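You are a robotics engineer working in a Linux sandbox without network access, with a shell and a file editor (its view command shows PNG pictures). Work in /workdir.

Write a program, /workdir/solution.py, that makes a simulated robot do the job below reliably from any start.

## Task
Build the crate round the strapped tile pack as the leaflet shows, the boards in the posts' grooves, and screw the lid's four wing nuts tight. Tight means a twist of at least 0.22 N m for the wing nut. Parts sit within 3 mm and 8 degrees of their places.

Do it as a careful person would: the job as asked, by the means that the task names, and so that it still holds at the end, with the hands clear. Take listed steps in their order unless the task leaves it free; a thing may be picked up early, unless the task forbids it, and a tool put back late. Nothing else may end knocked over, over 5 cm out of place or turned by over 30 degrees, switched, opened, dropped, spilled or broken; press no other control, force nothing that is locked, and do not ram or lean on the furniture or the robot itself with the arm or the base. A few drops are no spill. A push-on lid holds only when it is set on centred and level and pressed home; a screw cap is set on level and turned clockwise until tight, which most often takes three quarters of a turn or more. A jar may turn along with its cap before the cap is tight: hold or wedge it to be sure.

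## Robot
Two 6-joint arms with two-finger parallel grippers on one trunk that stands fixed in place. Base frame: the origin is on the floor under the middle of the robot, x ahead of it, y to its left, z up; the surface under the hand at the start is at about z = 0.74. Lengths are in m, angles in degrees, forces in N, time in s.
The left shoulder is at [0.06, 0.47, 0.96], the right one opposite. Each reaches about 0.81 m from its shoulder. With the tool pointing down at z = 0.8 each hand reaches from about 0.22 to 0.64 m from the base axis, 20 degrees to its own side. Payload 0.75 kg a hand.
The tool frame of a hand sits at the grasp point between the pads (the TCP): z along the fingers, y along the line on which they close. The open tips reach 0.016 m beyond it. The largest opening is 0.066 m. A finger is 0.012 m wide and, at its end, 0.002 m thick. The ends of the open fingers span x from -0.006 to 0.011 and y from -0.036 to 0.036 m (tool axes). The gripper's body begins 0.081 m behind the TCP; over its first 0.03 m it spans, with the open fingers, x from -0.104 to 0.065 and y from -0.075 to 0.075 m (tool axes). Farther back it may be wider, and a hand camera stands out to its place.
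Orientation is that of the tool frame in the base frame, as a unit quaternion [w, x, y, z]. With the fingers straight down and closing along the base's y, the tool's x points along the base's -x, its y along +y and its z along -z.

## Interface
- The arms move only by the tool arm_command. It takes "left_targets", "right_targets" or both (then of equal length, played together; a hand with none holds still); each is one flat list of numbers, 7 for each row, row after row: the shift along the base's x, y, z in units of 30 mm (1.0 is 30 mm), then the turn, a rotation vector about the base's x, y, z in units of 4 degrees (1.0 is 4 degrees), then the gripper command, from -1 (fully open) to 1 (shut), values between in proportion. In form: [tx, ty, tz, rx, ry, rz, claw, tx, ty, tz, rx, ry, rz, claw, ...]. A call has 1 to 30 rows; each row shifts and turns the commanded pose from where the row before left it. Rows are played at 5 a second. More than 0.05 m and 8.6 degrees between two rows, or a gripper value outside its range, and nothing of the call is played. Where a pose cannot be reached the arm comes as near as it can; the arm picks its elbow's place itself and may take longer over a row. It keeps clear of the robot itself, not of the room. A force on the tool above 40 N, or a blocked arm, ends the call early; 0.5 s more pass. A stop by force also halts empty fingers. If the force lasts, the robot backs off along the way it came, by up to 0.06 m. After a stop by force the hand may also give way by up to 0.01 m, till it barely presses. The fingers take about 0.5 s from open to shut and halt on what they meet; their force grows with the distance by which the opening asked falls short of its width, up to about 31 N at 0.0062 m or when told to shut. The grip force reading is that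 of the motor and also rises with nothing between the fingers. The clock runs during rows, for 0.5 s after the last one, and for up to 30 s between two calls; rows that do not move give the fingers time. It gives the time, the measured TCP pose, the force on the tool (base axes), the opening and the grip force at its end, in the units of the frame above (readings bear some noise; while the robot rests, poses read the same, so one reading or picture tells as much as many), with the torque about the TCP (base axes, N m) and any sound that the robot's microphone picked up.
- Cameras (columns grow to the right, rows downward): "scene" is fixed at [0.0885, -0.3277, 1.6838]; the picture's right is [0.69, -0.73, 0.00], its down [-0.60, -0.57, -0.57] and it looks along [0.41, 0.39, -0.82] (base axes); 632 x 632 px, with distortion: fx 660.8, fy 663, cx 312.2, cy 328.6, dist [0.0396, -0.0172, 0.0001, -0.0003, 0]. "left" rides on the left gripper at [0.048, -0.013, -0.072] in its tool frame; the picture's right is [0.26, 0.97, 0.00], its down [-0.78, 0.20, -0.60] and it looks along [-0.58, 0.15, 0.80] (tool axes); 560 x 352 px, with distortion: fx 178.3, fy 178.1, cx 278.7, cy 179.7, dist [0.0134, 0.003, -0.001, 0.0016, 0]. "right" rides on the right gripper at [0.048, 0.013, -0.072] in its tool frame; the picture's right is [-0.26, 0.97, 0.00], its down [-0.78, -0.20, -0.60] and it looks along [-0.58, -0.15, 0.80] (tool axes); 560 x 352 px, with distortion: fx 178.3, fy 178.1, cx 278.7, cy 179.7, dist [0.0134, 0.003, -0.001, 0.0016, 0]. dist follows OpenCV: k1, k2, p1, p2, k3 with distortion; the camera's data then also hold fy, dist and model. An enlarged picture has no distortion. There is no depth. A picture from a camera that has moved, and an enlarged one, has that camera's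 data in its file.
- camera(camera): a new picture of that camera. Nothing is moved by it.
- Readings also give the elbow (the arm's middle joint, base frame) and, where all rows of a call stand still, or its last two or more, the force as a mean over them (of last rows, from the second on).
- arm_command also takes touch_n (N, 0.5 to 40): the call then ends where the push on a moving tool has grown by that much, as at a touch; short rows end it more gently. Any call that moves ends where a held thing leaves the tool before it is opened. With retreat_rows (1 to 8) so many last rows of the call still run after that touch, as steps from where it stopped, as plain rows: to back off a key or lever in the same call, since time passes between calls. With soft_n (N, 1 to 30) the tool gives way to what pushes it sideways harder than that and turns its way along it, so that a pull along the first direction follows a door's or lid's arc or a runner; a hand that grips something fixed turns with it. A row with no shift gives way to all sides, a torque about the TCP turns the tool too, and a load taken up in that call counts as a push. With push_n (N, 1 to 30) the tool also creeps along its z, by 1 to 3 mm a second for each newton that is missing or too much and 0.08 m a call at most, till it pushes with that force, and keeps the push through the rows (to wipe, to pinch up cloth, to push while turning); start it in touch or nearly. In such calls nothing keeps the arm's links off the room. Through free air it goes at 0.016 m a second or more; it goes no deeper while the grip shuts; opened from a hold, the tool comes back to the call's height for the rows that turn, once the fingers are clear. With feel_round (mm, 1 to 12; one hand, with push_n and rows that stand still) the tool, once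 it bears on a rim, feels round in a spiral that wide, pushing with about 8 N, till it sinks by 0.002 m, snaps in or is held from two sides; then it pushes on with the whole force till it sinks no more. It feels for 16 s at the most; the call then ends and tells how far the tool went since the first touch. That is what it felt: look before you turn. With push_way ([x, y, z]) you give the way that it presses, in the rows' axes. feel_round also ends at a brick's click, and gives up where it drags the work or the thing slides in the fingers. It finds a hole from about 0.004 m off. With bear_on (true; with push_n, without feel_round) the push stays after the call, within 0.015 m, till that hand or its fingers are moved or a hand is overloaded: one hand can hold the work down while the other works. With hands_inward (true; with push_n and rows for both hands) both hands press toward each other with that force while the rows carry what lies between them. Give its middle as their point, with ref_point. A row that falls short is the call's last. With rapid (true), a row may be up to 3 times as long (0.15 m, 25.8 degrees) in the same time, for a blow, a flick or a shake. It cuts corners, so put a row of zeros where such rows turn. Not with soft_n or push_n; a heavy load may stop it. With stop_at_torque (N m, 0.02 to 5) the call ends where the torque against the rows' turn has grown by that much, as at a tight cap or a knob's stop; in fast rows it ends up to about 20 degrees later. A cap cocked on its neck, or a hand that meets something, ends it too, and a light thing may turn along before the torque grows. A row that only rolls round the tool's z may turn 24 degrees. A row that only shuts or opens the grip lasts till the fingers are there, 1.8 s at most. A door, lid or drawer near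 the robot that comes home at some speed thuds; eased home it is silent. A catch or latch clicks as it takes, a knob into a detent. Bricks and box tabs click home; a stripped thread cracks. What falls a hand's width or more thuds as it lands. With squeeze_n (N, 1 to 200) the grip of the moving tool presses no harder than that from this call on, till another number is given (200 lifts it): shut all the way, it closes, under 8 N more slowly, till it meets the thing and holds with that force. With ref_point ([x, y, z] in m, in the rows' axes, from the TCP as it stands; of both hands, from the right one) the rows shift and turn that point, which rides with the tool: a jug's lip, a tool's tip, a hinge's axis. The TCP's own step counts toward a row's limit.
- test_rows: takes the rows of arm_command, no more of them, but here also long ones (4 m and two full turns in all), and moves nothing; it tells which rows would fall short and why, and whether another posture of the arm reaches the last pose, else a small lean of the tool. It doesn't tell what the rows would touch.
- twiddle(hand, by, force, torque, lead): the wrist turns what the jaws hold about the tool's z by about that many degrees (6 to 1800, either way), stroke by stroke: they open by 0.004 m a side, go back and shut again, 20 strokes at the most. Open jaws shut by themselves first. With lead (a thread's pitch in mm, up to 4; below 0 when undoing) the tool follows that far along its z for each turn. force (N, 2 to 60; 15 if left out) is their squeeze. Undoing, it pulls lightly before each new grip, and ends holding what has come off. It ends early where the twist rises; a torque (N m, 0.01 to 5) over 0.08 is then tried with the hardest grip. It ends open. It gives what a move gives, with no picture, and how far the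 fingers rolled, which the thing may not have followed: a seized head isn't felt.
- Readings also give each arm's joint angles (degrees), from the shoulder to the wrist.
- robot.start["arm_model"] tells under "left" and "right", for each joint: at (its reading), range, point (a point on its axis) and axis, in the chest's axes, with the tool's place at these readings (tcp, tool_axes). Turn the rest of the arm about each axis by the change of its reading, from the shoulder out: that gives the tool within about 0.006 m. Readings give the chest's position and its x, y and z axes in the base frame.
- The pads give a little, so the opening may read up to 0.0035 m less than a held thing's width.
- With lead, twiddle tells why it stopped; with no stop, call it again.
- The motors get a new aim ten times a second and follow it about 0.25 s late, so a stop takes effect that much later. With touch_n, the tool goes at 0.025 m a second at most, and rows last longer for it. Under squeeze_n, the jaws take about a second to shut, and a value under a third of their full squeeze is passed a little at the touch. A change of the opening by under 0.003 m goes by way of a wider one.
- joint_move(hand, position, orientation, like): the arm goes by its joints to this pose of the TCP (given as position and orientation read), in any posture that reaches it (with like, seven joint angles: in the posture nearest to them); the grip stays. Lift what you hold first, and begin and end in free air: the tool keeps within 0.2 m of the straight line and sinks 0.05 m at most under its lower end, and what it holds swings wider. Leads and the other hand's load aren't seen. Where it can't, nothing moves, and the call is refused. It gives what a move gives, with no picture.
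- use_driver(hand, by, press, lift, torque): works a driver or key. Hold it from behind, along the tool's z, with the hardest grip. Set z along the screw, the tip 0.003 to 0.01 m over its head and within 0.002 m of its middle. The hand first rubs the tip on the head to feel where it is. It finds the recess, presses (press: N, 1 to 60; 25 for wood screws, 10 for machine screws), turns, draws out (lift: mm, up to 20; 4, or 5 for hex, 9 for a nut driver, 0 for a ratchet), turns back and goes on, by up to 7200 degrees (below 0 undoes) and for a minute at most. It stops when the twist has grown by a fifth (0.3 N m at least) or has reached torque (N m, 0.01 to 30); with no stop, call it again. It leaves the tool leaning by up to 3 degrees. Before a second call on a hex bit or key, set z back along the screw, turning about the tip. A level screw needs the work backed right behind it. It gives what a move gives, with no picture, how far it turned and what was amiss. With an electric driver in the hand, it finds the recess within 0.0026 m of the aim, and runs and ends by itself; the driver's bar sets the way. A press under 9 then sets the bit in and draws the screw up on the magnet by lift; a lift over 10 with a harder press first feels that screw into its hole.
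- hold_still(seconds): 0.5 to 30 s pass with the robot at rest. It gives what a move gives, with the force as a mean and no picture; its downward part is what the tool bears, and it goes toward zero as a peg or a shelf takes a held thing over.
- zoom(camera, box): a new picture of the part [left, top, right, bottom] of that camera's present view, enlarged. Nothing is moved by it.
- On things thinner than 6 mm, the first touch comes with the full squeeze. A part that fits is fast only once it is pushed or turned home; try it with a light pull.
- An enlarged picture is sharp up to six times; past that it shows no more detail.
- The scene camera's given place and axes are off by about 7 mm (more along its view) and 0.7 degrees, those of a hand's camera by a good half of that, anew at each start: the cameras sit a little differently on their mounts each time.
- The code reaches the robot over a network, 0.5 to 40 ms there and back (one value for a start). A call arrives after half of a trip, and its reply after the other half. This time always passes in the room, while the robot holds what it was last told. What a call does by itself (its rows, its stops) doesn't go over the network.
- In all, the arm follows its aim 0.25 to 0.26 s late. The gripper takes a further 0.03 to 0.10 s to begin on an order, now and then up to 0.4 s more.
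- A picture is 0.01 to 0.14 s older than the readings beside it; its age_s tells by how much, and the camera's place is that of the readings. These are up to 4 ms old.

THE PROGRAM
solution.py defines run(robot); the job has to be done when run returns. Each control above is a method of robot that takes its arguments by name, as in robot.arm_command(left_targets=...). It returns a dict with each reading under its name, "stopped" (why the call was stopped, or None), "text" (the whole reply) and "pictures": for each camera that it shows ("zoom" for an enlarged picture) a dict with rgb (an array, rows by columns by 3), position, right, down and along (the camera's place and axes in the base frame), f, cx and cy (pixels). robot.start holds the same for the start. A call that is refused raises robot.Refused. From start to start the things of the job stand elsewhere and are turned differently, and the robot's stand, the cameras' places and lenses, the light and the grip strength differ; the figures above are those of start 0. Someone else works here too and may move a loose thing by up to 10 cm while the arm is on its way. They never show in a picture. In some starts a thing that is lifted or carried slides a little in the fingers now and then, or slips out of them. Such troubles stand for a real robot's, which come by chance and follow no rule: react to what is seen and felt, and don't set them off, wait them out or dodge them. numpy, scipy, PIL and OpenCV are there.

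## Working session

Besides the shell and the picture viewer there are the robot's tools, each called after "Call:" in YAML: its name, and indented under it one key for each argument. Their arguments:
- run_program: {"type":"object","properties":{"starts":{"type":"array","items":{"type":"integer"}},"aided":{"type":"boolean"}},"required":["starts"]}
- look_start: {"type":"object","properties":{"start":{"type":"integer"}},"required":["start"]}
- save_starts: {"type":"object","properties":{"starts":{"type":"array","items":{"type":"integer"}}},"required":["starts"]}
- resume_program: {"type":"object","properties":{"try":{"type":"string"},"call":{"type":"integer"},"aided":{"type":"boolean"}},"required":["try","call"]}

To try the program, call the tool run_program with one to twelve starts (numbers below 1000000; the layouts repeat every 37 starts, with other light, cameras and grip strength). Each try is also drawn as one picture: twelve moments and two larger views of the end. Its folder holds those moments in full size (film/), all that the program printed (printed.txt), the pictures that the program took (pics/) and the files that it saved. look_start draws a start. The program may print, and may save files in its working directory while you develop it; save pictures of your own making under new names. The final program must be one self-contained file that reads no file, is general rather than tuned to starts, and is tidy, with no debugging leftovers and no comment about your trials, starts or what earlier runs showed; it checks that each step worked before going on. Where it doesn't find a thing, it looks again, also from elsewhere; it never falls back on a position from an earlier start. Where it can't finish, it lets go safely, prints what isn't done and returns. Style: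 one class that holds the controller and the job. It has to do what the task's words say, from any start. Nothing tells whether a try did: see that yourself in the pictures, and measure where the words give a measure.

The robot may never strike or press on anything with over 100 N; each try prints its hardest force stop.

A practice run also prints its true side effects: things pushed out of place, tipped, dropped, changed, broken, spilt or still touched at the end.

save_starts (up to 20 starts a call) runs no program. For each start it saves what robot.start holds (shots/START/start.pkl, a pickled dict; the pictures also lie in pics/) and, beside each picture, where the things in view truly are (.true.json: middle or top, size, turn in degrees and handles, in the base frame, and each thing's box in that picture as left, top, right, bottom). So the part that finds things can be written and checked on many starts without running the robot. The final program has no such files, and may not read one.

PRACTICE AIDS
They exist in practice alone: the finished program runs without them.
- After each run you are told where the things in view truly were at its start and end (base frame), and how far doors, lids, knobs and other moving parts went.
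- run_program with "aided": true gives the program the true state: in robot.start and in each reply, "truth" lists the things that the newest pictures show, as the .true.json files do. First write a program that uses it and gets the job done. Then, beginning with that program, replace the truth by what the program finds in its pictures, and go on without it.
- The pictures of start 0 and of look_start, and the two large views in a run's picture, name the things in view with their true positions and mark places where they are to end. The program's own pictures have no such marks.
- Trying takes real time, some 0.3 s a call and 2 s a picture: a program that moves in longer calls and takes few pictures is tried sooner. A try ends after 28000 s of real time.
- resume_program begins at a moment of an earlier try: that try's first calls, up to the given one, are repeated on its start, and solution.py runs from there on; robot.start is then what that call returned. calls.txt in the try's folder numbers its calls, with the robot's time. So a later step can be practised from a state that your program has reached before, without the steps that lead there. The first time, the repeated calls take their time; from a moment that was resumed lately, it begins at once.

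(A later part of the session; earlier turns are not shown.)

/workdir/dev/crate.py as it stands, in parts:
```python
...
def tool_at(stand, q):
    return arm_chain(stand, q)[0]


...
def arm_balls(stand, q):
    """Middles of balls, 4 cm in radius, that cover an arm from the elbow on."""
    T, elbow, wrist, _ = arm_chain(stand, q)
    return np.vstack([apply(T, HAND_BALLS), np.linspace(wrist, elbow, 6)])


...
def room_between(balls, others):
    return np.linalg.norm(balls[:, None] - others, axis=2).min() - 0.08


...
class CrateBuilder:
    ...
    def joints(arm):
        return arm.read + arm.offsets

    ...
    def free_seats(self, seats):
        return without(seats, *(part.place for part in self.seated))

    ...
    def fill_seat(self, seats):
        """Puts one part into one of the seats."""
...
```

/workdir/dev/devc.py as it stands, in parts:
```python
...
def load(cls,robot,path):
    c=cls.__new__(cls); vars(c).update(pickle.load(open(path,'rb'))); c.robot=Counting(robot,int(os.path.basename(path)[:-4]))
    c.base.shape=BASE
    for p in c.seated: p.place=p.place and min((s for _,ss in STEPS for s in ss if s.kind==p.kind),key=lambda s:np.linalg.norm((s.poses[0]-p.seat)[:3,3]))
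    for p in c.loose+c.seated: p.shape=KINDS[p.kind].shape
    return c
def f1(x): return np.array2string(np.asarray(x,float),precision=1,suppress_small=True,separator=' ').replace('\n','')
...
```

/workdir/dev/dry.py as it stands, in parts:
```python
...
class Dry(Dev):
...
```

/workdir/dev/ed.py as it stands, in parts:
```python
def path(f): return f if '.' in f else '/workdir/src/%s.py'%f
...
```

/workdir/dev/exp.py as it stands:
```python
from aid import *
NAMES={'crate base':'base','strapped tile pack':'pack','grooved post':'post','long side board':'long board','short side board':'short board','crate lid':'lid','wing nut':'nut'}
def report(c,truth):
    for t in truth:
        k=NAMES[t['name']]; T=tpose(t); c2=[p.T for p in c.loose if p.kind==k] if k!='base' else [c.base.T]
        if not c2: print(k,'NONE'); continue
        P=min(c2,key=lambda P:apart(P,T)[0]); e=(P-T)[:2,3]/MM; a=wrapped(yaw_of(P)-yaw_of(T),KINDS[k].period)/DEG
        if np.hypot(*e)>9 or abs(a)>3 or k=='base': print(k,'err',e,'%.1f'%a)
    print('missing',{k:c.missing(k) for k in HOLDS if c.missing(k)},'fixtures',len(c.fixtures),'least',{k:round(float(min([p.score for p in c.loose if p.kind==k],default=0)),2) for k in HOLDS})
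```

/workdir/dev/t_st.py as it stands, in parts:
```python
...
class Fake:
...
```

```bash
cd /workdir/runs; for d in 045_*; do echo $d; awk '/PLAN nut/{f=1} f' $d/log.txt | grep " hold \|tight\|align\|PLAN\|seated" | cut -c1-150; done; awk '$1>=820 && $1<=956' 045_start21/log.txt | grep -v over| cut -c1-170
```

```text
045_start21
785 990s PLAN nut right tilt 0 [-75. -55. 140.] from [ 284.6 -506.9] short 0 cost 2.5
802 1026s align [[ 2.4  4.3 20.9]]
812 1036s align [[-0.3 -0.1  4.8]]
817 1038s align [[-0.   0.4 -3. ]]
822 1043s align [[-0.3  1.5 -3.9]]
828 1059s hold left [-2.3  5.1  0.1][-1.  -0.9  0.8] dz 2.0 F [-7.9, 6.6, 15.1] cost 5.7 [-45.  62. 140.] tilt 62
942 1318s TROUBLE the nut does not get tight ['<lambda>', 'fill_seat', 'tighten', 'run_down']
954 1341s TROUBLE the crate is not where it was ['<lambda>', 'fill_seat', 'tighten', 'measure', 'lose']
998 1449s seated 15 cpu 165
045_start22
746 934s PLAN nut right tilt 0 [-75. -55. 140.] from [ 602.8 -443.2] short 0 cost 2.5
765 971s align [[-2.2  0.8 17.1]]
771 975s align [[-0.8 -0.2  3.2]]
776 977s align [[ 0.1  0.1 -2.5]]
781 982s align [[-0.1  0.3 -3.7]]
786 991s hold left [-1.   4.   0.1][-1.1 -1.3  0.3] dz 0.8 F [-0.9, 0.4, 14.9] cost 4.2 [ 82.  22. 140.] tilt 62
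847 1126s tight 0.4633432847167456 0.07341798396946575
856 1134s seated [0.1 0.1 0.2][   0.3   -0.  -114.1] 0.37
856 1134s PLAN nut right tilt 0 [-75.  55. 140.] from [ 480.1 -449.8] short 0 cost 2.5
873 1164s align [[ 1.6 -1.5 16.4]]
881 1171s align [[0.3 0.2 5. ]]
886 1173s align [[-0.4 -0.7 -2.8]]
891 1178s align [[-0.5 -0.9 -3.7]]
896 1189s hold left [-1.6  3.6  0.8][-1.1 -0.8  0.8] dz 1.1 F [8.0, -3.5, 13.9] cost 3.4 [ 82. -22. 140.] tilt 62
959 1324s tight 0.4272605194979843 0.10408528180213694
968 1333s seated [-0.2 -0.   0.2][ 0.   0.1 55.3] 0.42
990 1373s PLAN nut left tilt 0 [ 75.  55. 140.] from [316.7   0.2] short 0 cost 0.6
1008 1411s align [[ 8.8  0.1 16.7]]
1017 1420s align [[ 0.5 -0.4  5.9]]
1022 1422s align [[ 0.1  0.  -2.9]]
1027 1427s align [[ 1.   0.8 -4.4]]
1032 1438s hold right [-1.7 -2.8  0.9][ 0.8 -1.  -0.9] dz 1.0 F [3.8, -0.8, 14.6] cost 3.6 [-82. -22. 140.] tilt 62
1092 1569s tight 0.40620066882810346 0.06921002144082294
1102 1578s seated [0.  0.  0.4][  0.2  -0.1 -92.1] 0.46
1145 1657s PLAN nut left tilt 0 [ 75. -55. 140.] from [402.6 224.8] short 0 cost 2.4
1163 1686s align [[ 0.4 -0.4 16.8]]
1174 1699s align [[0.2 0.8 6.2]]
1179 1701s align [[ 0.3  0.8 -2.7]]
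1184 1707s align [[-0.6  1.1 -4.9]]
1190 1718s hold right [-2.2 -2.4  1.5][ 0.5 -1.3 -0.8] dz 1.2 F [2.1, -0.8, 13.4] cost 4.1 [-82. -22. 140.] tilt 62
1251 1847s tight 0.36799945927564554 0.03458561956439077
1261 1857s seated [-0.  -0.1  0.2][-0.1 -0.1 88.1] 0.43
1264 1867s seated 18 cpu 125
045_start23
045_start31
816 1066s PLAN nut right tilt 0 [-75. -55. 140.] from [ 590.2 -426.5] short 0 cost 2.5
835 1112s align [[ 3.8  1.  17. ]]
842 1118s align [[-0.5 -0.2  5.1]]
847 1120s align [[-0.8 -0.3 -2.7]]
852 1126s align [[-0.4  0.3 -3.8]]
857 1135s hold left [-2.4  2.6  0.5][-0.9 -1.4  0. ] dz 1.9 F [-12.0, 7.8, 16.4] cost 4.0 [ 82. -22. 140.] tilt 62
917 1269s tight 0.48030710888807987 0.06986158904017403
926 1278s seated [0.2 0.  0.2][   0.1    0.1 -162.8] 0.33
926 1278s PLAN nut right tilt 0 [-75.  55. 140.] from [ 419.8 -489.9] short 0 cost 2.5
945 1310s align [[-5.5 -0.1 17.8]]
952 1315s align [[0.9 0.3 5.2]]
959 1321s align [[ 0.5 -0.4  5. ]]
964 1323s align [[ 1.3 -0.8 -2.1]]
969 1329s align [[ 1.  -0.9 -3.5]]
974 1338s hold left [-2.5  2.1 -0.1][-0.5 -0.9  0.9] dz 2.3 F [-1.1, 2.3, 15.3] cost 3.4 [ 82. -22. 140.] tilt 62
1035 1470s tight 0.5106084409420949 0.06509885636191504
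1044 1478s seated [-0.1 -0.   0.2][-0.1  0.4 21. ] 0.43
1065 1519s PLAN nut left tilt 0 [ 75.  55. 140.] from [294.2  23.2] short 0 cost 0.5
1084 1560s align [[ 0.2 -0.5 15.8]]
1091 1566s align [[0.  0.2 3.8]]
1096 1568s align [[ 0.2  0.4 -1.9]]
1101 1574s align [[ 0.2  0.9 -3.8]]
1106 1583s hold right [-1.9 -3.   1.5][ 0.9 -1.3 -0.3] dz 0.5 F [3.9, 0.9, 14.9] cost 4.0 [-82. -22. 140.] tilt 50
1168 1717s tight 0.5406009670511863 0.05031089603856392
1178 1725s TROUBLE the crate is not where it was ['<lambda>', 'fill_seat', 'tighten', 'sits', 'measure', 'lose']
1198 1760s seated [-0.  -0.1  0.3][-0.3 -0.1 43.8] 0.39
1219 1796s PLAN nut left tilt 0 [ 75. -55. 140.] from [306.2  28.1] short 0 cost 0.5
1238 1836s align [[ 0.6  0.5 16. ]]
1247 1845s align [[-0.9 -1.6  5.7]]
1252 1847s align [[1.  1.4 4.8]]
1263 1860s align [[-1.6 -1.5  5.5]]
1273 1870s align [[0.3 2.2 5. ]]
1280 1876s align [[ 0.  -1.5  5.8]]
1291 1888s align [[0.3 2.  5. ]]
1299 1896s align [[-0.2 -1.9  5.6]]
1306 1901s align [[0.5 0.4 4. ]]
1311 1903s align [[0.1 1.  1.1]]
1317 1913s align [[-0.1 -0.9 -2.4]]
1322 1919s align [[ 0.3 -0.6 -3.9]]
1328 1934s hold right [-1.4  1.7  0.9][-0.6 -0.8 -0.3] dz 0.8 F [-0.4, 3.4, 13.4] cost 4.0 [-45.  62. 140.] tilt 62
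1394 2068s tight 0.3687569768396708 0.05656142276053146
1407 2095s seated [ 0.1 -0.   0.4][   0.3   -0.7 -122.1] 0.46
1410 2107s seated 18 cpu 151
822 1043s measure [0.1 0.1 0. ][ 0. -0.  0.] 0.06/8 | [ 0.4 -0.4 -0.7][0.  0.1 0.1] 0.47/414 | [0.  0.  0.1][-0. -0.  0.] 0.62/810 cam [0. 0. 0.][0. 0. 0.]
822 1043s align [[-0.3  1.5 -3.9]]
828 1059s hold left [-2.3  5.1  0.1][-1.  -0.9  0.8] dz 2.0 F [-7.9, 6.6, 15.1] cost 5.7 [-45.  62. 140.] tilt 62
833 1069s stroke [-3.8  0.9 20. ] q5 144 twist 0.10 gap 26.1 
838 1078s stroke [-3.8  0.7 19.6] q5 144 twist 0.09 gap 26.4 
843 1088s stroke [-3.4  0.8 19.2] q5 144 twist 0.03 gap 26.5 
848 1098s stroke [-3.9  0.6 19.1] q5 144 twist 0.10 gap 26.8 
853 1107s stroke [-3.2  0.9 20.1] q5 144 twist 0.10 gap 25.6 
858 1116s stroke [-3.7  1.3 19.1] q5 144 twist 0.01 gap 26.0 
863 1126s stroke [-3.7  0.5 19.4] q5 144 twist 0.09 gap 26.3 
868 1135s stroke [-3.9  0.9 19.2] q5 144 twist 0.09 gap 26.9 
873 1145s stroke [-3.4  0.8 18.7] q5 144 twist 0.05 gap 25.8 
879 1164s stroke [-3.4  0.6 18.8] q5 144 twist 0.06 gap 26.0 
887 1190s stroke [-13.1   8.2  20.8] q5 143 twist 0.33 gap 25.9 
889 1192s stroke [-13.1   7.   21.3] q5 143 twist 0.21 gap 25.6 
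890 1193s stroke [-13.    7.   21.7] q5 145 twist 0.25 gap 25.4 
891 1194s stroke [-12.9   7.2  21.9] q5 147 twist 0.23 gap 25.4 
892 1194s stroke [-12.8   7.2  22.2] q5 149 twist 0.27 gap 25.4 
893 1195s stroke [-12.7   7.3  22.3] q5 150 twist 0.25 gap 25.3 
894 1196s stroke [-12.6   7.4  22.5] q5 152 twist 0.21 gap 25.2 
895 1197s stroke [-12.5   7.3  22.7] q5 155 twist 0.08 gap 25.0 
896 1198s stroke [-12.2   7.1  22.7] q5 156 twist 0.10 gap 25.0 
897 1199s stroke [-12.1   6.6  22.9] q5 158 twist 0.08 gap 25.0 
898 1200s stroke [-11.9   6.2  23.1] q5 160 twist 0.11 gap 25.0 
899 1201s stroke [-11.7   6.1  23.2] q5 162 twist 0.07 gap 25.0 
900 1202s stroke [-11.3   6.1  23.5] q5 164 twist 0.12 gap 25.0 
910 1231s stroke [-24.7   9.7  14.7] q5 143 twist 0.16 gap 25.9 
918 1252s stroke [-2.7 -0.3 15.5] q5 144 twist -0.00 gap 25.9 
926 1275s stroke [-3.   0.4 17.7] q5 143 twist 0.04 gap 26.0 
934 1297s stroke [-1.3 -0.5 16.9] q5 144 twist 0.04 gap 26.0 
942 1318s stroke [-3.7 -0.5 14.8] q5 144 twist 0.00 gap 25.8 
942 1318s TROUBLE the nut does not get tight ['<lambda>', 'fill_seat', 'tighten', 'run_down']
944 1321s stopped stopped in row 5 (left hand): the force on the tool passed its limit at 40 N (the readings are from after the stop); the commanded pose is now the measu
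954 1341s measure [-0.1  0.  -0. ][ 0. -0.  0.] 0.02/106 | [ 1.7  0.6 -4.3][ 0.2 -0.2  4.9] 0.11/474 | [-3.9 -0.6 -0.6][-0.2  0.6 -0.9] 0.15/882 cam [0. 0. 0.][0. 0. 0.]
954 1341s TROUBLE the crate is not where it was ['<lambda>', 'fill_seat', 'tighten', 'measure', 'lose']
```

```bash
cd /workdir/runs; awk '$1>=470 && $1<=780' 045_start23/log.txt | grep -v "measure\|align\|grip " | cut -c1-150 | sed 's/(the readings.*//' | head -150
```

```text
476 619s   over [[ 1.8  1.  -0.7] [ 1.8  1.1 -0.3]] [0.6 0.2 0.1]
477 621s   over [[-0.5 -1.5 -2.3] [-0.5 -1.5 -2.8]] [-0.6 -0.3 -0. ]
481 625s refit short board [ 0.1 -0.   0.1][-0.3 -0.3  0.2] 0.40/0.34/209
481 625s PLAN short board left tilt 0 [75.  0. 28.] from [299.9   4. ] short 44 cost 3.5
485 636s refit short board [0.2 0.5 0.3][ 0.3 -0.3 -0.2] 0.43/0.36/211
486 638s   over [[ 0.2 -2.5 -3.3]] [-0.3 -0.5 -0.4]
487 640s   over [[-1.9  1.9  0.1]] [ 0.3 -0.1  0.1]
488 642s   over [[ 0.6  0.1 -0.9]] [ 0.1 -0.2  0.1]
489 642s refit short board [ 0.1  0.5 -0.3][ 0.3 -0.2  0. ] 0.44/0.41/211
490 644s grasp [0.7 0.6 0.4]
491 644s shut 6.9
499 657s TROUBLE the left arm was stopped on its way ['<lambda>', 'fill_seat', 'approach', 'attend', 'travel']
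505 664s TROUBLE the left arm was stopped on its way ['empty_hands', 'set_down', 'travel']
511 675s   over [[ 2.6 -2.3 -0.6] [ 2.8 -2.3 -1.3]] [-0.5 -0.5 -0.2]
512 677s   over [[-1.3 -1.6 -1. ] [-1.7 -1.6 -0.7]] [0.2 0.2 0.2]
513 678s   over [[-3.1  2.4 -2.1] [-2.7  2.4 -1.4]] [ 0.5  0.5 -0.2]
514 680s   over [[1.5 0.4 0. ] [1.6 0.4 0.1]] [ 0.   0.  -0.1]
518 684s refit short board [1.1 0.3 0.1][-0.1 -0.1 -0. ] 0.43/0.17/213
518 684s PLAN short board left tilt 0 [75.  0. 28.] from [500.4 123.3] short 44 cost 4.1
521 687s refit short board [-0.4 -0.2 -0.1][-0.1 -0.2 -0.1] 0.44/0.31/211
523 690s   over [[ 1.2 -0.7  0.3]] [-0.4 -0.4  0.1]
524 692s   over [[ 0.1  1.1 -0. ]] [-0.   0.3  0.1]
525 692s refit short board [ 0.3 -0.1 -0. ][ 0.  -0.3  0. ] 0.44/0.26/212
526 693s grasp [ 1.3 -0.1 -2.5]
527 694s shut 6.7
538 713s   over [[-1.3 -0.7 -3.8] [-1.3 -0.7 -3.9]] [-0.2 -0.   0. ]
539 715s   over [[ 0.7  1.1 -0.5] [ 0.7  1.1 -0.5]] [0.2 0.  0. ]
540 716s   over [[ 0.2 -1.3  0.1] [ 0.2 -1.3  0.4]] [-0.1  0.2  0. ]
541 718s   over [[-0.6 -0.1  1. ] [-0.6 -0.1  0.9]] [ 0.1 -0.1  0. ]
551 723s down [ 0.3 -0.2 -0.4]
552 725s down [-0.1 -0.1  0.6]
558 729s seated [ 0.3  1.2 -0.6][ 1.8 -0.2 -0.1] 0.43
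558 729s PLAN long board left tilt 0 [  0. -55.  28.] from [392.8 363.5] short 0 cost 2.5
561 738s refit long board [-0.4  1.1  0.5][ 0.3 -0.1  0. ] 0.48/0.45/306
562 740s   over [[-0.1 -0.7 -3. ]] [0.1 0.2 0. ]
563 742s   over [[-0.1 -0.8  0.9]] [-0.1 -0.1  0. ]
564 742s refit long board [-0.   0.2 -0.5][ 0.3 -0.  -0. ] 0.47/0.44/293
565 743s grasp [0.2 1.4 0.2]
566 744s shut 7.
576 759s   over [[-0.2 -1.8 -2.3] [-0.2 -2.6 -2.9]] [ 0.4 -0.3 -0.4]
577 760s   over [[ 0.2 -0.3  0.6] [ 0.2  0.2  0.4]] [-0.4 -0.1  0.2]
587 768s down [-0.2 -1.2 -0.6]
588 770s down [-0.2 -0.5  0.7]
589 772s down [ 0.  -0.9  1.7]
595 777s seated [0.3 1.6 0.1][ 2.  -0.   0.2] 0.44
595 777s PLAN long board left tilt 0 [ 0. 55. 28.] from [354.  374.1] short 0 cost 2.5
597 783s refit long board [-1.2  0.8  0.4][ 0.2 -0.1 -0.1] 0.49/0.43/300
598 785s   over [[-1.  -1.1 -2.8]] [-0.1 -0.   0.1]
599 787s   over [[-0.   1.2 -1.1]] [ 0.4  0.1 -0.3]
600 787s refit long board [ 0.3 -0.2 -0.1][ 0.2 -0.1 -0.1] 0.49/0.42/304
601 789s grasp [0.3 0.4 0.1]
602 790s shut 6.7
613 805s   over [[ 0.3  0.7 -2.5] [ 0.3  0.9 -2.9]] [ 0.2 -0.2  0.1]
614 807s   over [[-0.2 -0.  -0.7] [-0.3 -0.9 -0.8]] [ 0.2 -0.  -0.4]
615 808s   over [[ 1.1 -0.  -1.2] [ 1.1  0.5 -1.1]] [-0.3  0.1  0.2]
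616 810s   over [[-1.  -0.2 -0.1] [-1.  -0.   0.2]] [-0.1  0.2  0.1]
617 812s   over [[-0.5 -0.4 -0.2] [-0.5  0.  -0.5]] [-0.2 -0.1  0.2]
627 818s down [0.4 0.2 0.1]
628 820s down [-0.5  1.   0.1]
629 821s down [-0.1  0.2  1.4]
635 826s seated [-0.3 -0.5 -1.5][-0.6  0.5  0.5] 0.37
635 826s RELAY short board right tilt 0 [ 286.8 -153.7] [298.   0.] cost 1.2
637 832s refit short board [-0.2 -0.1  0.1][-0.2  0.2 -0.1] 0.52/0.43/268
639 836s   over [[ -6.9  11.9 -62. ]] [  2.6 -11.    1.1]
640 838s   over [[-22.4   5.9 -50.7]] [  0.3 -11.2   2.6]
641 840s   over [[-25.9   5.7 -45.7]] [ -0.  -10.6   3.3]
642 842s TROUBLE the right arm has met something ['<lambda>', 'fill_seat', 'within_grasp', 'relay', 'pick', 'grasp', 'come_over']
642 842s RELAY short board right tilt 0 [ 286.7 -153.7] [298.   0.] cost 1.2
644 844s refit short board [-0.6 -0.3  0.7][-0.2  0.1 -0.1] 0.57/0.00/203
646 847s   over [[-20.1  12.6 -46.4]] [  0.8 -10.2   3.2]
647 849s   over [[-29.2   7.  -36.3]] [-0.4 -9.5  3.7]
648 851s   over [[-25.4   6.3 -31.1]] [ 0.1 -8.2  3.5]
649 853s TROUBLE the right arm has met something ['<lambda>', 'fill_seat', 'within_grasp', 'relay', 'pick', 'grasp', 'come_over']
649 853s RELAY short board right tilt 0 [ 286.2 -153.8] [298.   0.] cost 1.2
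651 854s refit short board [-0.2 -0.3  0.7][-0.2  0.1 -0.1] 0.57/0.00/183
653 858s   over [[-19.   13.2 -30.3]] [ 0.7 -7.8  2.9]
654 860s   over [[-19.1   7.8 -21.7]] [ 0.2 -6.4  2.7]
655 861s   over [[-16.4   7.  -15.3]] [ 0.3 -5.3  2.3]
656 863s TROUBLE the right arm has met something ['<lambda>', 'fill_seat', 'within_grasp', 'relay', 'pick', 'grasp', 'come_over']
656 863s RELAY short board right tilt 0 [ 286.2 -153.9] [298.   0.] cost 1.2
658 865s refit short board [-3.5  0.7 -0.3][0.6 0.  0.1] 0.59/0.00/165
660 868s   over [[-12.3  10.9 -17.8]] [ 0.9 -4.9  3. ]
661 870s   over [[-12.5   6.9  -7.9]] [ 0.4 -3.4  2.5]
662 871s   over [[-6.   3.4 -4.6]] [ 0.5 -2.5  1.7]
663 873s   over [[-4.7  1.8 -2.3]] [ 0.4 -1.8  1.8]
664 875s   over [[-3.8  1.9 -1.8]] [ 0.1 -1.4  1.9]
665 876s   over [[-3.   0.9 -0.3]] [-0.3 -0.8  1.2]
666 878s   over [[-1.9  0.9 -1. ]] [ 0.  -0.4  1. ]
667 880s   over [[-2.   0.  -1.4]] [-0.3 -0.3  0.5]
668 880s refit short board [ 4.  -0.3 -0. ][-0.5  0.   0.1] 0.49/0.36/212
669 882s grasp [ 1.5 -9.2  2.4]
670 883s shut 7.
677 893s   over [[0.5 9.7 8.5] [0.6 7.3 8.9]] [ 0.3  0.3 -1.6]
678 895s   over [[5.3 3.  8.2] [5.3 2.1 9.1]] [ 1.1  0.6 -0.6]
679 896s   over [[1.6 2.8 8.2] [1.6 2.4 8.9]] [ 0.7  0.4 -0.3]
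680 898s   over [[3.6 1.3 7.7] [3.7 0.7 8.2]] [ 0.7  0.3 -0.4]
681 900s   over [[1.9 1.7 6.5] [1.9 1.1 6.9]] [ 0.8  0.2 -0.4]
682 902s   over [[0.2 0.9 5.8] [0.2 1.1 6. ]] [0.6 0.2 0.1]
683 903s   over [[0.5 1.4 5.8] [0.5 1.5 6. ]] [0.4 0.1 0.1]
684 905s   over [[-0.   0.5  3.3] [-0.   0.5  3.2]] [ 0.2 -0.   0. ]
688 909s refit short board [-0.8 -0.2  0.2][-0.2 -0.2  0.1] 0.44/0.36/217
688 909s PLAN short board left tilt 0 [75.  0. 80.] from [296.9  -0.2] short 0 cost 1.3
691 917s refit short board [0.1 0.4 0.2][ 0.2 -0.3 -0.1] 0.44/0.32/212
692 919s   over [[ 0.2  1.  -4.7]] [ 0.5 -0.2 -0.3]
693 921s   over [[-1.   0.3  1.1]] [-0.3  0.1 -0.3]
694 921s refit short board [ 0.2  0.2 -0.2][ 0.2 -0.  -0. ] 0.42/0.25/215
695 923s grasp [0.3 0.3 1.4]
696 924s shut 6.9
708 948s   over [[-0.3 -0.8 -2.5] [-0.7 -0.8 -2. ]] [ 0.   0.3 -0.3]
709 950s   over [[-0.1  1.7  0.6] [-0.   1.7  0.4]] [-0.  -0.2  0.1]
710 952s   over [[-0.3  0.5 -0.6] [-0.1  0.5 -0.5]] [-0.1  0.1  0.1]
720 958s down [0.9 0.5 1.1]
721 960s down [-0.3 -0.9  0.7]
727 963s seated [ 0.7 -0.5  2.1][ 0.1 -0.7 -0. ] 0.41
727 963s RELAY short board right tilt 0 [ 288.2 -193.6] [298.   0.] cost 1.2
729 969s refit short board [-0.2 -4.3  0.3][-0.   0.1 -1.4] 0.19/0.00/259
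729 969s TROUBLE the short board is not where it was ['<lambda>', 'fill_seat', 'within_grasp', 'relay', 'pick', 'grasp', 'refit', 'lose']
732 972s stock short board [ 288.2 -206.3    0.8] wide 0.49/0.39 close 0.46/0.34 n 0.41
732 972s RELAY short board right tilt 0 [ 288.2 -206.3] [298.   0.] cost 1.2
734 976s refit short board [ 0.1 -0.1  0. ][-0.2  0.   0.1] 0.43/0.39/233
736 979s   over [[  2.4   2.4 -18.6]] [-0.2 -1.6  4.4]
737 981s   over [[-0.4  0.1 -4.5]] [-0.9 -1.2  5. ]
738 982s   over [[ 0.6 -0.3 -0.4]] [-0.6 -0.3  4.2]
739 982s refit short board [-0.3  0.1 -0.4][-0.1  0.1 -0.1] 0.42/0.37/192
740 984s grasp [ 3.3 -8.  -0.4]
741 985s shut 7.1
749 1004s TROUBLE the right arm was stopped on its way ['<lambda>', 'fill_seat', 'within_grasp', 'relay', 'set_down', 'travel']
754 1011s   over [[ 9.   8.3 -2.7] [ 9.3  2.2  0.1]] [-0.8  1.9 -4. ]
755 1013s   over [[ 4.1  7.2 -3.1] [ 4.3  2.5 -2. ]] [-0.2  0.7 -3.1]
756 1015s   over [[ 4.6 12.   7.2] [ 4.7  7.8  8.3]] [ 1.8  0.7 -2.8]
757 1017s   over [[ 4.5 12.   7.3] [ 4.6  7.8  8.3]] [ 1.7  0.6 -2.8]
758 1018s   over [[4.6 7.9 7.3] [4.6 5.  8.2]] [ 1.4  0.6 -1.9]
759 1020s   over [[4.8 4.3 7.8] [4.8 2.5 8.1]] [ 1.1  0.2 -1.3]
760 1022s   over [[2.9 2.5 7.6] [2.9 1.4 7.8]] [ 1.2  0.1 -0.8]
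761 1023s   over [[-0.   4.5  7.8] [-0.   3.7  8. ]] [ 1.2  0.1 -0.6]
762 1025s   over [[ 1.3  0.3  5.1] [ 1.3 -0.3  5.2]] [ 0.7  0.1 -0.4]
763 1027s   over [[-1.   0.6  5. ] [-1.   0.4  4.9]] [ 0.6 -0.1 -0.1]
767 1031s refit short board [-1.8  0.3  0.9][-0.2  0.2  0.4] 0.44/0.35/252
767 1031s PLAN short board left tilt 0 [-75.   0.  80.] from [300.2   4.9] short 0 cost 1.2
778 1058s refit short board [-0.5 -3.6  0.1][ 0.1  0.  -1.7] 0.21/0.00/154
778 1058s TROUBLE the short board is not where it was ['<lambda>', 'fill_seat', 'pick', 'grasp', 'refit', 'lose']
```

```bash
cd /workdir/runs; grep -n "stopped" 045_start23/log.txt | cut -c1-130; awk '$1>=490 && $1<=510' 045_start23/log.txt | cut -c1-130;  awk '$1>=440 && $1<=476' 045_start23/log.txt | grep -v "over" | cut -c1-130; awk '$1>=767 && $1<=780' 045_start23/log.txt | cut -c1-130; ls 045_start23; sed -n '468,474p;494,506p;636,642p' 045_start23/calls.txt | cut -c1-250
```

```text
253:495 653s stopped stopped in row 8 (left hand): the force on the tool passed its limit at 40 N (the readings are from after the
254:497 654s stopped stopped in row 6 (left hand): the force on the tool passed its limit at 40 N (the readings are from after the
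255:499 657s stopped stopped in row 10 (left hand): the arm was blocked (hand on the other arm); the commanded pose is now the mea
256:499 657s TROUBLE the left arm was stopped on its way ['<lambda>', 'fill_seat', 'approach', 'attend', 'travel']
257:501 660s stopped stopped in row 7 (left hand): the force on the tool passed its limit at 40 N (the readings are from after the
258:503 662s stopped stopped in row 6 (left hand): the force on the tool passed its limit at 40 N (the readings are from after the
259:505 664s stopped stopped in row 5 (left hand): the force on the tool passed its limit at 40 N (the readings are from after the
260:505 664s TROUBLE the left arm was stopped on its way ['empty_hands', 'set_down', 'travel']
422:745 994s stopped stopped in row 28 (right hand): the force on the tool passed its limit at 40 N (the readings are from after t
423:747 998s stopped stopped in row 18 (right hand): the force on the tool passed its limit at 41 N (the readings are from after t
424:749 1004s stopped stopped in row 19 (right hand): the force on the tool passed its limit at 40 N (the readings are from after 
425:749 1004s TROUBLE the right arm was stopped on its way ['<lambda>', 'fill_seat', 'within_grasp', 'relay', 'set_down', 'travel'
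439:769 1035s stopped stopped in row 5 (right hand): the force on the tool passed its limit at 40 N (the readings are from after t
440:771 1037s stopped stopped in row 3 (right hand): the force on the tool passed its limit at 55 N (the readings are from after t
490 644s grasp [0.7 0.6 0.4]
491 644s shut 6.9
493 646s grip left [ 0.4 -0.2  1.5][-0.2 -0.5 -0. ] 0.44/0.00/99
495 653s stopped stopped in row 8 (left hand): the force on the tool passed its limit at 40 N (the readings are from after the sto
497 654s stopped stopped in row 6 (left hand): the force on the tool passed its limit at 40 N (the readings are from after the sto
499 657s stopped stopped in row 10 (left hand): the arm was blocked (hand on the other arm); the commanded pose is now the measure
499 657s TROUBLE the left arm was stopped on its way ['<lambda>', 'fill_seat', 'approach', 'attend', 'travel']
501 660s stopped stopped in row 7 (left hand): the force on the tool passed its limit at 40 N (the readings are from after the sto
503 662s stopped stopped in row 6 (left hand): the force on the tool passed its limit at 40 N (the readings are from after the sto
505 664s stopped stopped in row 5 (left hand): the force on the tool passed its limit at 40 N (the readings are from after the sto
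505 664s TROUBLE the left arm was stopped on its way ['empty_hands', 'set_down', 'travel']
509 672s grip left [-0.3  0.  -1. ][0.  0.4 0. ] 0.46/0.00/98
445 580s grip left [ 0.1 -0.2  0.4][-0.  -0.2 -0. ] 0.33/0.00/167
448 580s measure [0.3 0.2 0.4][ 0.2 -0.1  0.1] 0.54/1941 | [-0.   0.1 -1. ][0.  0.2 0. ] 0.35/754 | [0.  0.1 0.7][ 0.  -0.2 -0.6] 
448 580s align [[-0.2  0.5  6.7] [-0.2  0.4  6.4]]
450 583s grip left [-0.4 -0.1  0.3][ 0.   0.4 -0. ] 0.28/0.00/169
453 583s measure [0.4 0.2 0.4][ 0.2 -0.1  0.1] 0.52/1867 | [-0.4  0.1 -0.2][ 0.1  0.5 -0. ] 0.35/696 | [ 0.2 -0.2  0.6][-0.1 -0.2 
453 583s align [[-0.5  0.6 -6.7] [-0.5  0.6 -7.4]]
454 586s down [-0.9  0.4 -0.9]
455 588s down [-0.9 -0.2  0.9]
461 592s measure [0.3 0.2 0.6][ 0.2 -0.1  0.2] 0.51/2262 | [-0.6  1.  -1. ][1.4 0.3 0.2] 0.39/328 | [ 0.1 -0.   0.4][ 0.  -0.2 -0.
461 592s seated [-1.4  1.2 -1.4][1.5 0.5 0.4] 0.39
461 592s RELAY short board right tilt 0 [ 286.3 -111.9] [298.   0.] cost 3.4
463 597s refit short board [-1.1 -2.2 -0.1][-0.3  0.   0.1] 0.46/0.42/211
466 601s refit short board [-0.1 -0.2  0.4][-0.3  0.  -0. ] 0.43/0.35/212
467 603s grasp [ 1.2 -1.2  1.4]
468 604s shut 6.6
470 606s grip right [0.6 0.2 1.9][ 0.1 -0.4  0.1] 0.42/0.00/95
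474 616s grip right [ 0.2 -0.1  1.4][ 0.  -0.2  0. ] 0.39/0.00/95
767 1031s refit short board [-1.8  0.3  0.9][-0.2  0.2  0.4] 0.44/0.35/252
767 1031s PLAN short board left tilt 0 [-75.   0.  80.] from [300.2   4.9] short 0 cost 1.2
769 1035s stopped stopped in row 5 (right hand): the force on the tool passed its limit at 40 N (the readings are from after the s
771 1037s stopped stopped in row 3 (right hand): the force on the tool passed its limit at 55 N (the readings are from after the s
778 1058s refit short board [-0.5 -3.6  0.1][ 0.1  0.  -1.7] 0.21/0.00/154
778 1058s TROUBLE the short board is not where it was ['<lambda>', 'fill_seat', 'pick', 'grasp', 'refit', 'lose']
calls.txt
ck
dbg
film
film.png
log.txt
pics
printed.txt
solution.py
st
468 603.7 s arm_command
469 605.6 s arm_command
470 605.6 s zoom
471 606.9 s arm_command
472 613.5 s arm_command
473 616.4 s arm_command
474 616.4 s zoom
494 650.7 s arm_command
495 652.6 s arm_command
496 654.4 s arm_command
497 656.8 s arm_command
498 657.6 s joint_move
499 659.5 s arm_command
500 660.2 s joint_move
501 662.0 s arm_command
502 663.5 s arm_command
503 664.3 s joint_move
504 670.8 s arm_command
505 671.9 s arm_command
506 671.9 s zoom
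636 836.5 s arm_command
637 838.2 s arm_command
638 839.9 s arm_command
639 841.6 s arm_command
640 843.5 s arm_command
641 843.5 s zoom
642 845.7 s arm_command
```

```bash
cd /workdir/dev; cat > t_e.py <<'E'
from dry import *
class D(Dry):
    def follow(c,*ps,**k):
        for a,p in ps:
            o=arm_balls(a.other.stand,c.joints(a.other))
            print(a.hand,[int(room_between(arm_balls(a.stand,q),o)/MM) for q in p],f1(tool_at(a.stand,p[-1])[:3,3]/MM))
        Dry.follow(c,*ps,**k)
    def enter(c,put): raise KeyError
c=load(D,Fake(),'../runs/045_start23/ck/481.pkl'); c.out=[]; c.minq=99
try: c.fill_seat(c.free_seats([s for s in STEPS[2][1] if s.kind=='short board' and s.poses[0][0,3]>0]))
except KeyError: pass
print(c.out)
E
python3 t_e.py; cat > ../solution.py <<'E'
import sys; sys.path.insert(0,'/workdir/dev')
from devc import *
def run(robot):
    def cyc():
        r=robot.arm_command(right_targets=[0,0,-0.5,0,0,0,-1]*2+[0,0,0.5,0,0,0,-1]*2); print('right',r['right_position'],r['right_contact_force'])
    cyc(); cyc()
    for k in range(3):
        r=robot.arm_command(left_targets=[0,0,0,0,0,4*(-1)**k,-1]*4,stop_at_torque=0.02); print(r['stopped'],r['right_position']); cyc()
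    for k in range(3):
        r=robot.arm_command(left_targets=[0,0,1*(-1)**k,0,0,0,-1]*2,touch_n=0.5); print(r['stopped'],r['right_position']); cyc()
E
```

```text
right [20, 19] [303.7   3.5 830.2]
right [16, 5, 5, 33, 61, 88, 118, 149, 180, 210, 239, 267, 294, 319, 343, 365, 386, 405, 422, 438, 452, 463, 463] [ 300. -500. 1080.]
left [455, 447, 440, 434, 427, 416, 405, 395, 386, 378, 371, 364, 358, 358, 363, 369, 369, 382, 382] [301.9   4.  831.1]
left [394, 392, 390, 388, 385, 383] [300.8  -1.4 818. ]
right [363, 343, 321, 299, 277, 254, 230, 206, 182, 156, 128, 100, 72, 43, 14, 14] [363.1 -80.4 993.6]
left [13, -4, -24, -33, -26, -16, -13, 0, 22, 22, 23, 26, 28, 32, 36, 38, 37, 36, 35, 34, 34, 35, 35, 37, 39, 41, 44, 48, 53, 58, 58, 52, 51, 51, 51, 55, 55, 59, 65, 65] [395.  123.2 951. ]
['shL0']
```

Call:
run_program:
  starts: [23]

```text
start 23: the program ran to its end; ended at 18 s after 14 calls; force stops 0; side effects: none; picture: runs/046_start23/film.png
truly, at the start (base frame, m): crate base middle [0.357, 0.09, 0.815], turned 152.0 degrees; strapped tile pack middle [0.534, 0.452, 0.79], turned 29.0 degrees; grooved post middle [0.418, 0.247, 0.792], turned -138.0 degrees; grooved post middle [0.37, 0.512, 0.792], turned -73.0 degrees; grooved post middle [0.491, 0.294, 0.792], turned 9.0 degrees; long side board middle [0.31, 0.386, 0.774], turned -104.0 degrees; long side board middle [0.349, 0.377, 0.774], turned -104.0 degrees; long side board middle [0.388, 0.367, 0.774], turned -104.0 degrees; long side board middle [0.426, 0.357, 0.774], turned -104.0 degrees; short side board middle [0.288, -0.19, 0.774], turned 2.0 degrees; short side board middle [0.286, -0.151, 0.774], turned 2.0 degrees; short side board middle [0.284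, -0.111, 0.774], turned 2.0 degrees; short side board middle [0.283, -0.071, 0.774], turned 2.0 degrees; crate lid middle [0.457, -0.164, 0.756], turned -86.0 degrees; wing nut middle [0.614, -0.267, 0.75], turned -3.0 degrees; wing nut middle [0.228, -0.366, 0.75], turned 77.0 degrees
truly, at the end (base frame, m): crate base middle [0.357, 0.09, 0.815], turned 152.0 degrees; strapped tile pack middle [0.534, 0.452, 0.79], turned 29.0 degrees; grooved post middle [0.418, 0.247, 0.792], turned -138.0 degrees; grooved post middle [0.37, 0.512, 0.792], turned -73.0 degrees; grooved post middle [0.491, 0.294, 0.792], turned 9.0 degrees; long side board middle [0.31, 0.386, 0.774], turned -104.0 degrees; long side board middle [0.349, 0.377, 0.774], turned -104.0 degrees; long side board middle [0.388, 0.367, 0.774], turned -104.0 degrees; long side board middle [0.426, 0.357, 0.774], turned -104.0 degrees; short side board middle [0.288, -0.19, 0.774], turned 2.0 degrees; short side board middle [0.286, -0.151, 0.774], turned 2.0 degrees; short side board middle [0.284, -0.111, 0.774], turned 2.0 degrees; short side board middle [0.283, -0.071, 0.774], turned 2.0 degrees; crate lid middle [0.457, -0.164, 0.756], turned -86.0 degrees; wing nut middle [0.614, -0.267, 0.75], turned -3.0 degrees; wing nut middle [0.228, -0.366, 0.75], turned 77.0 degrees
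right [0.3502, -0.048, 0.9993] [-6.8, -10.6, -7.3]
right [0.3507, -0.0472, 1.0022] [-9.0, -13.6, -8.2]
None [0.3509, -0.047, 1.0039]
right [0.3507, -0.0476, 1.0015] [-9.0, -12.7, -7.1]
None [0.3507, -0.0472, 1.0031]
right [0.3506, -0.048, 0.9997] [-7.5, -10.6, -7.2]
None [0.3507, -0.0479, 1.0005]
right [0.3503, -0.0483, 0.9985] [-6.7, -10.0, -6.7]
stopped in row 1 (left hand): the force on the tool changed by as much as was asked; the commanded pose now lies on the row's line, as far along as the tool got [0.3503, -0.0483, 0.9985]
right [0.3491, -0.0501, 0.9925] [-3.6, -5.8, -5.9]
stopped in row 1 (left hand): the force on the tool changed by as much as was asked; the commanded pose now lies on the row's line, as far along as the tool got [0.3491, -0.0501, 0.9932]
right [0.3494, -0.0496, 0.9935] [-9.7, -13.9, -6.7]
stopped in row 1 (left hand): the force on the tool changed by as much as was asked; the commanded pose now lies on the row's line, as far along as the tool got [0.3494, -0.0496, 0.9936]
right [0.3491, -0.051, 0.9877] [-6.0, -9.0, -5.6]
```

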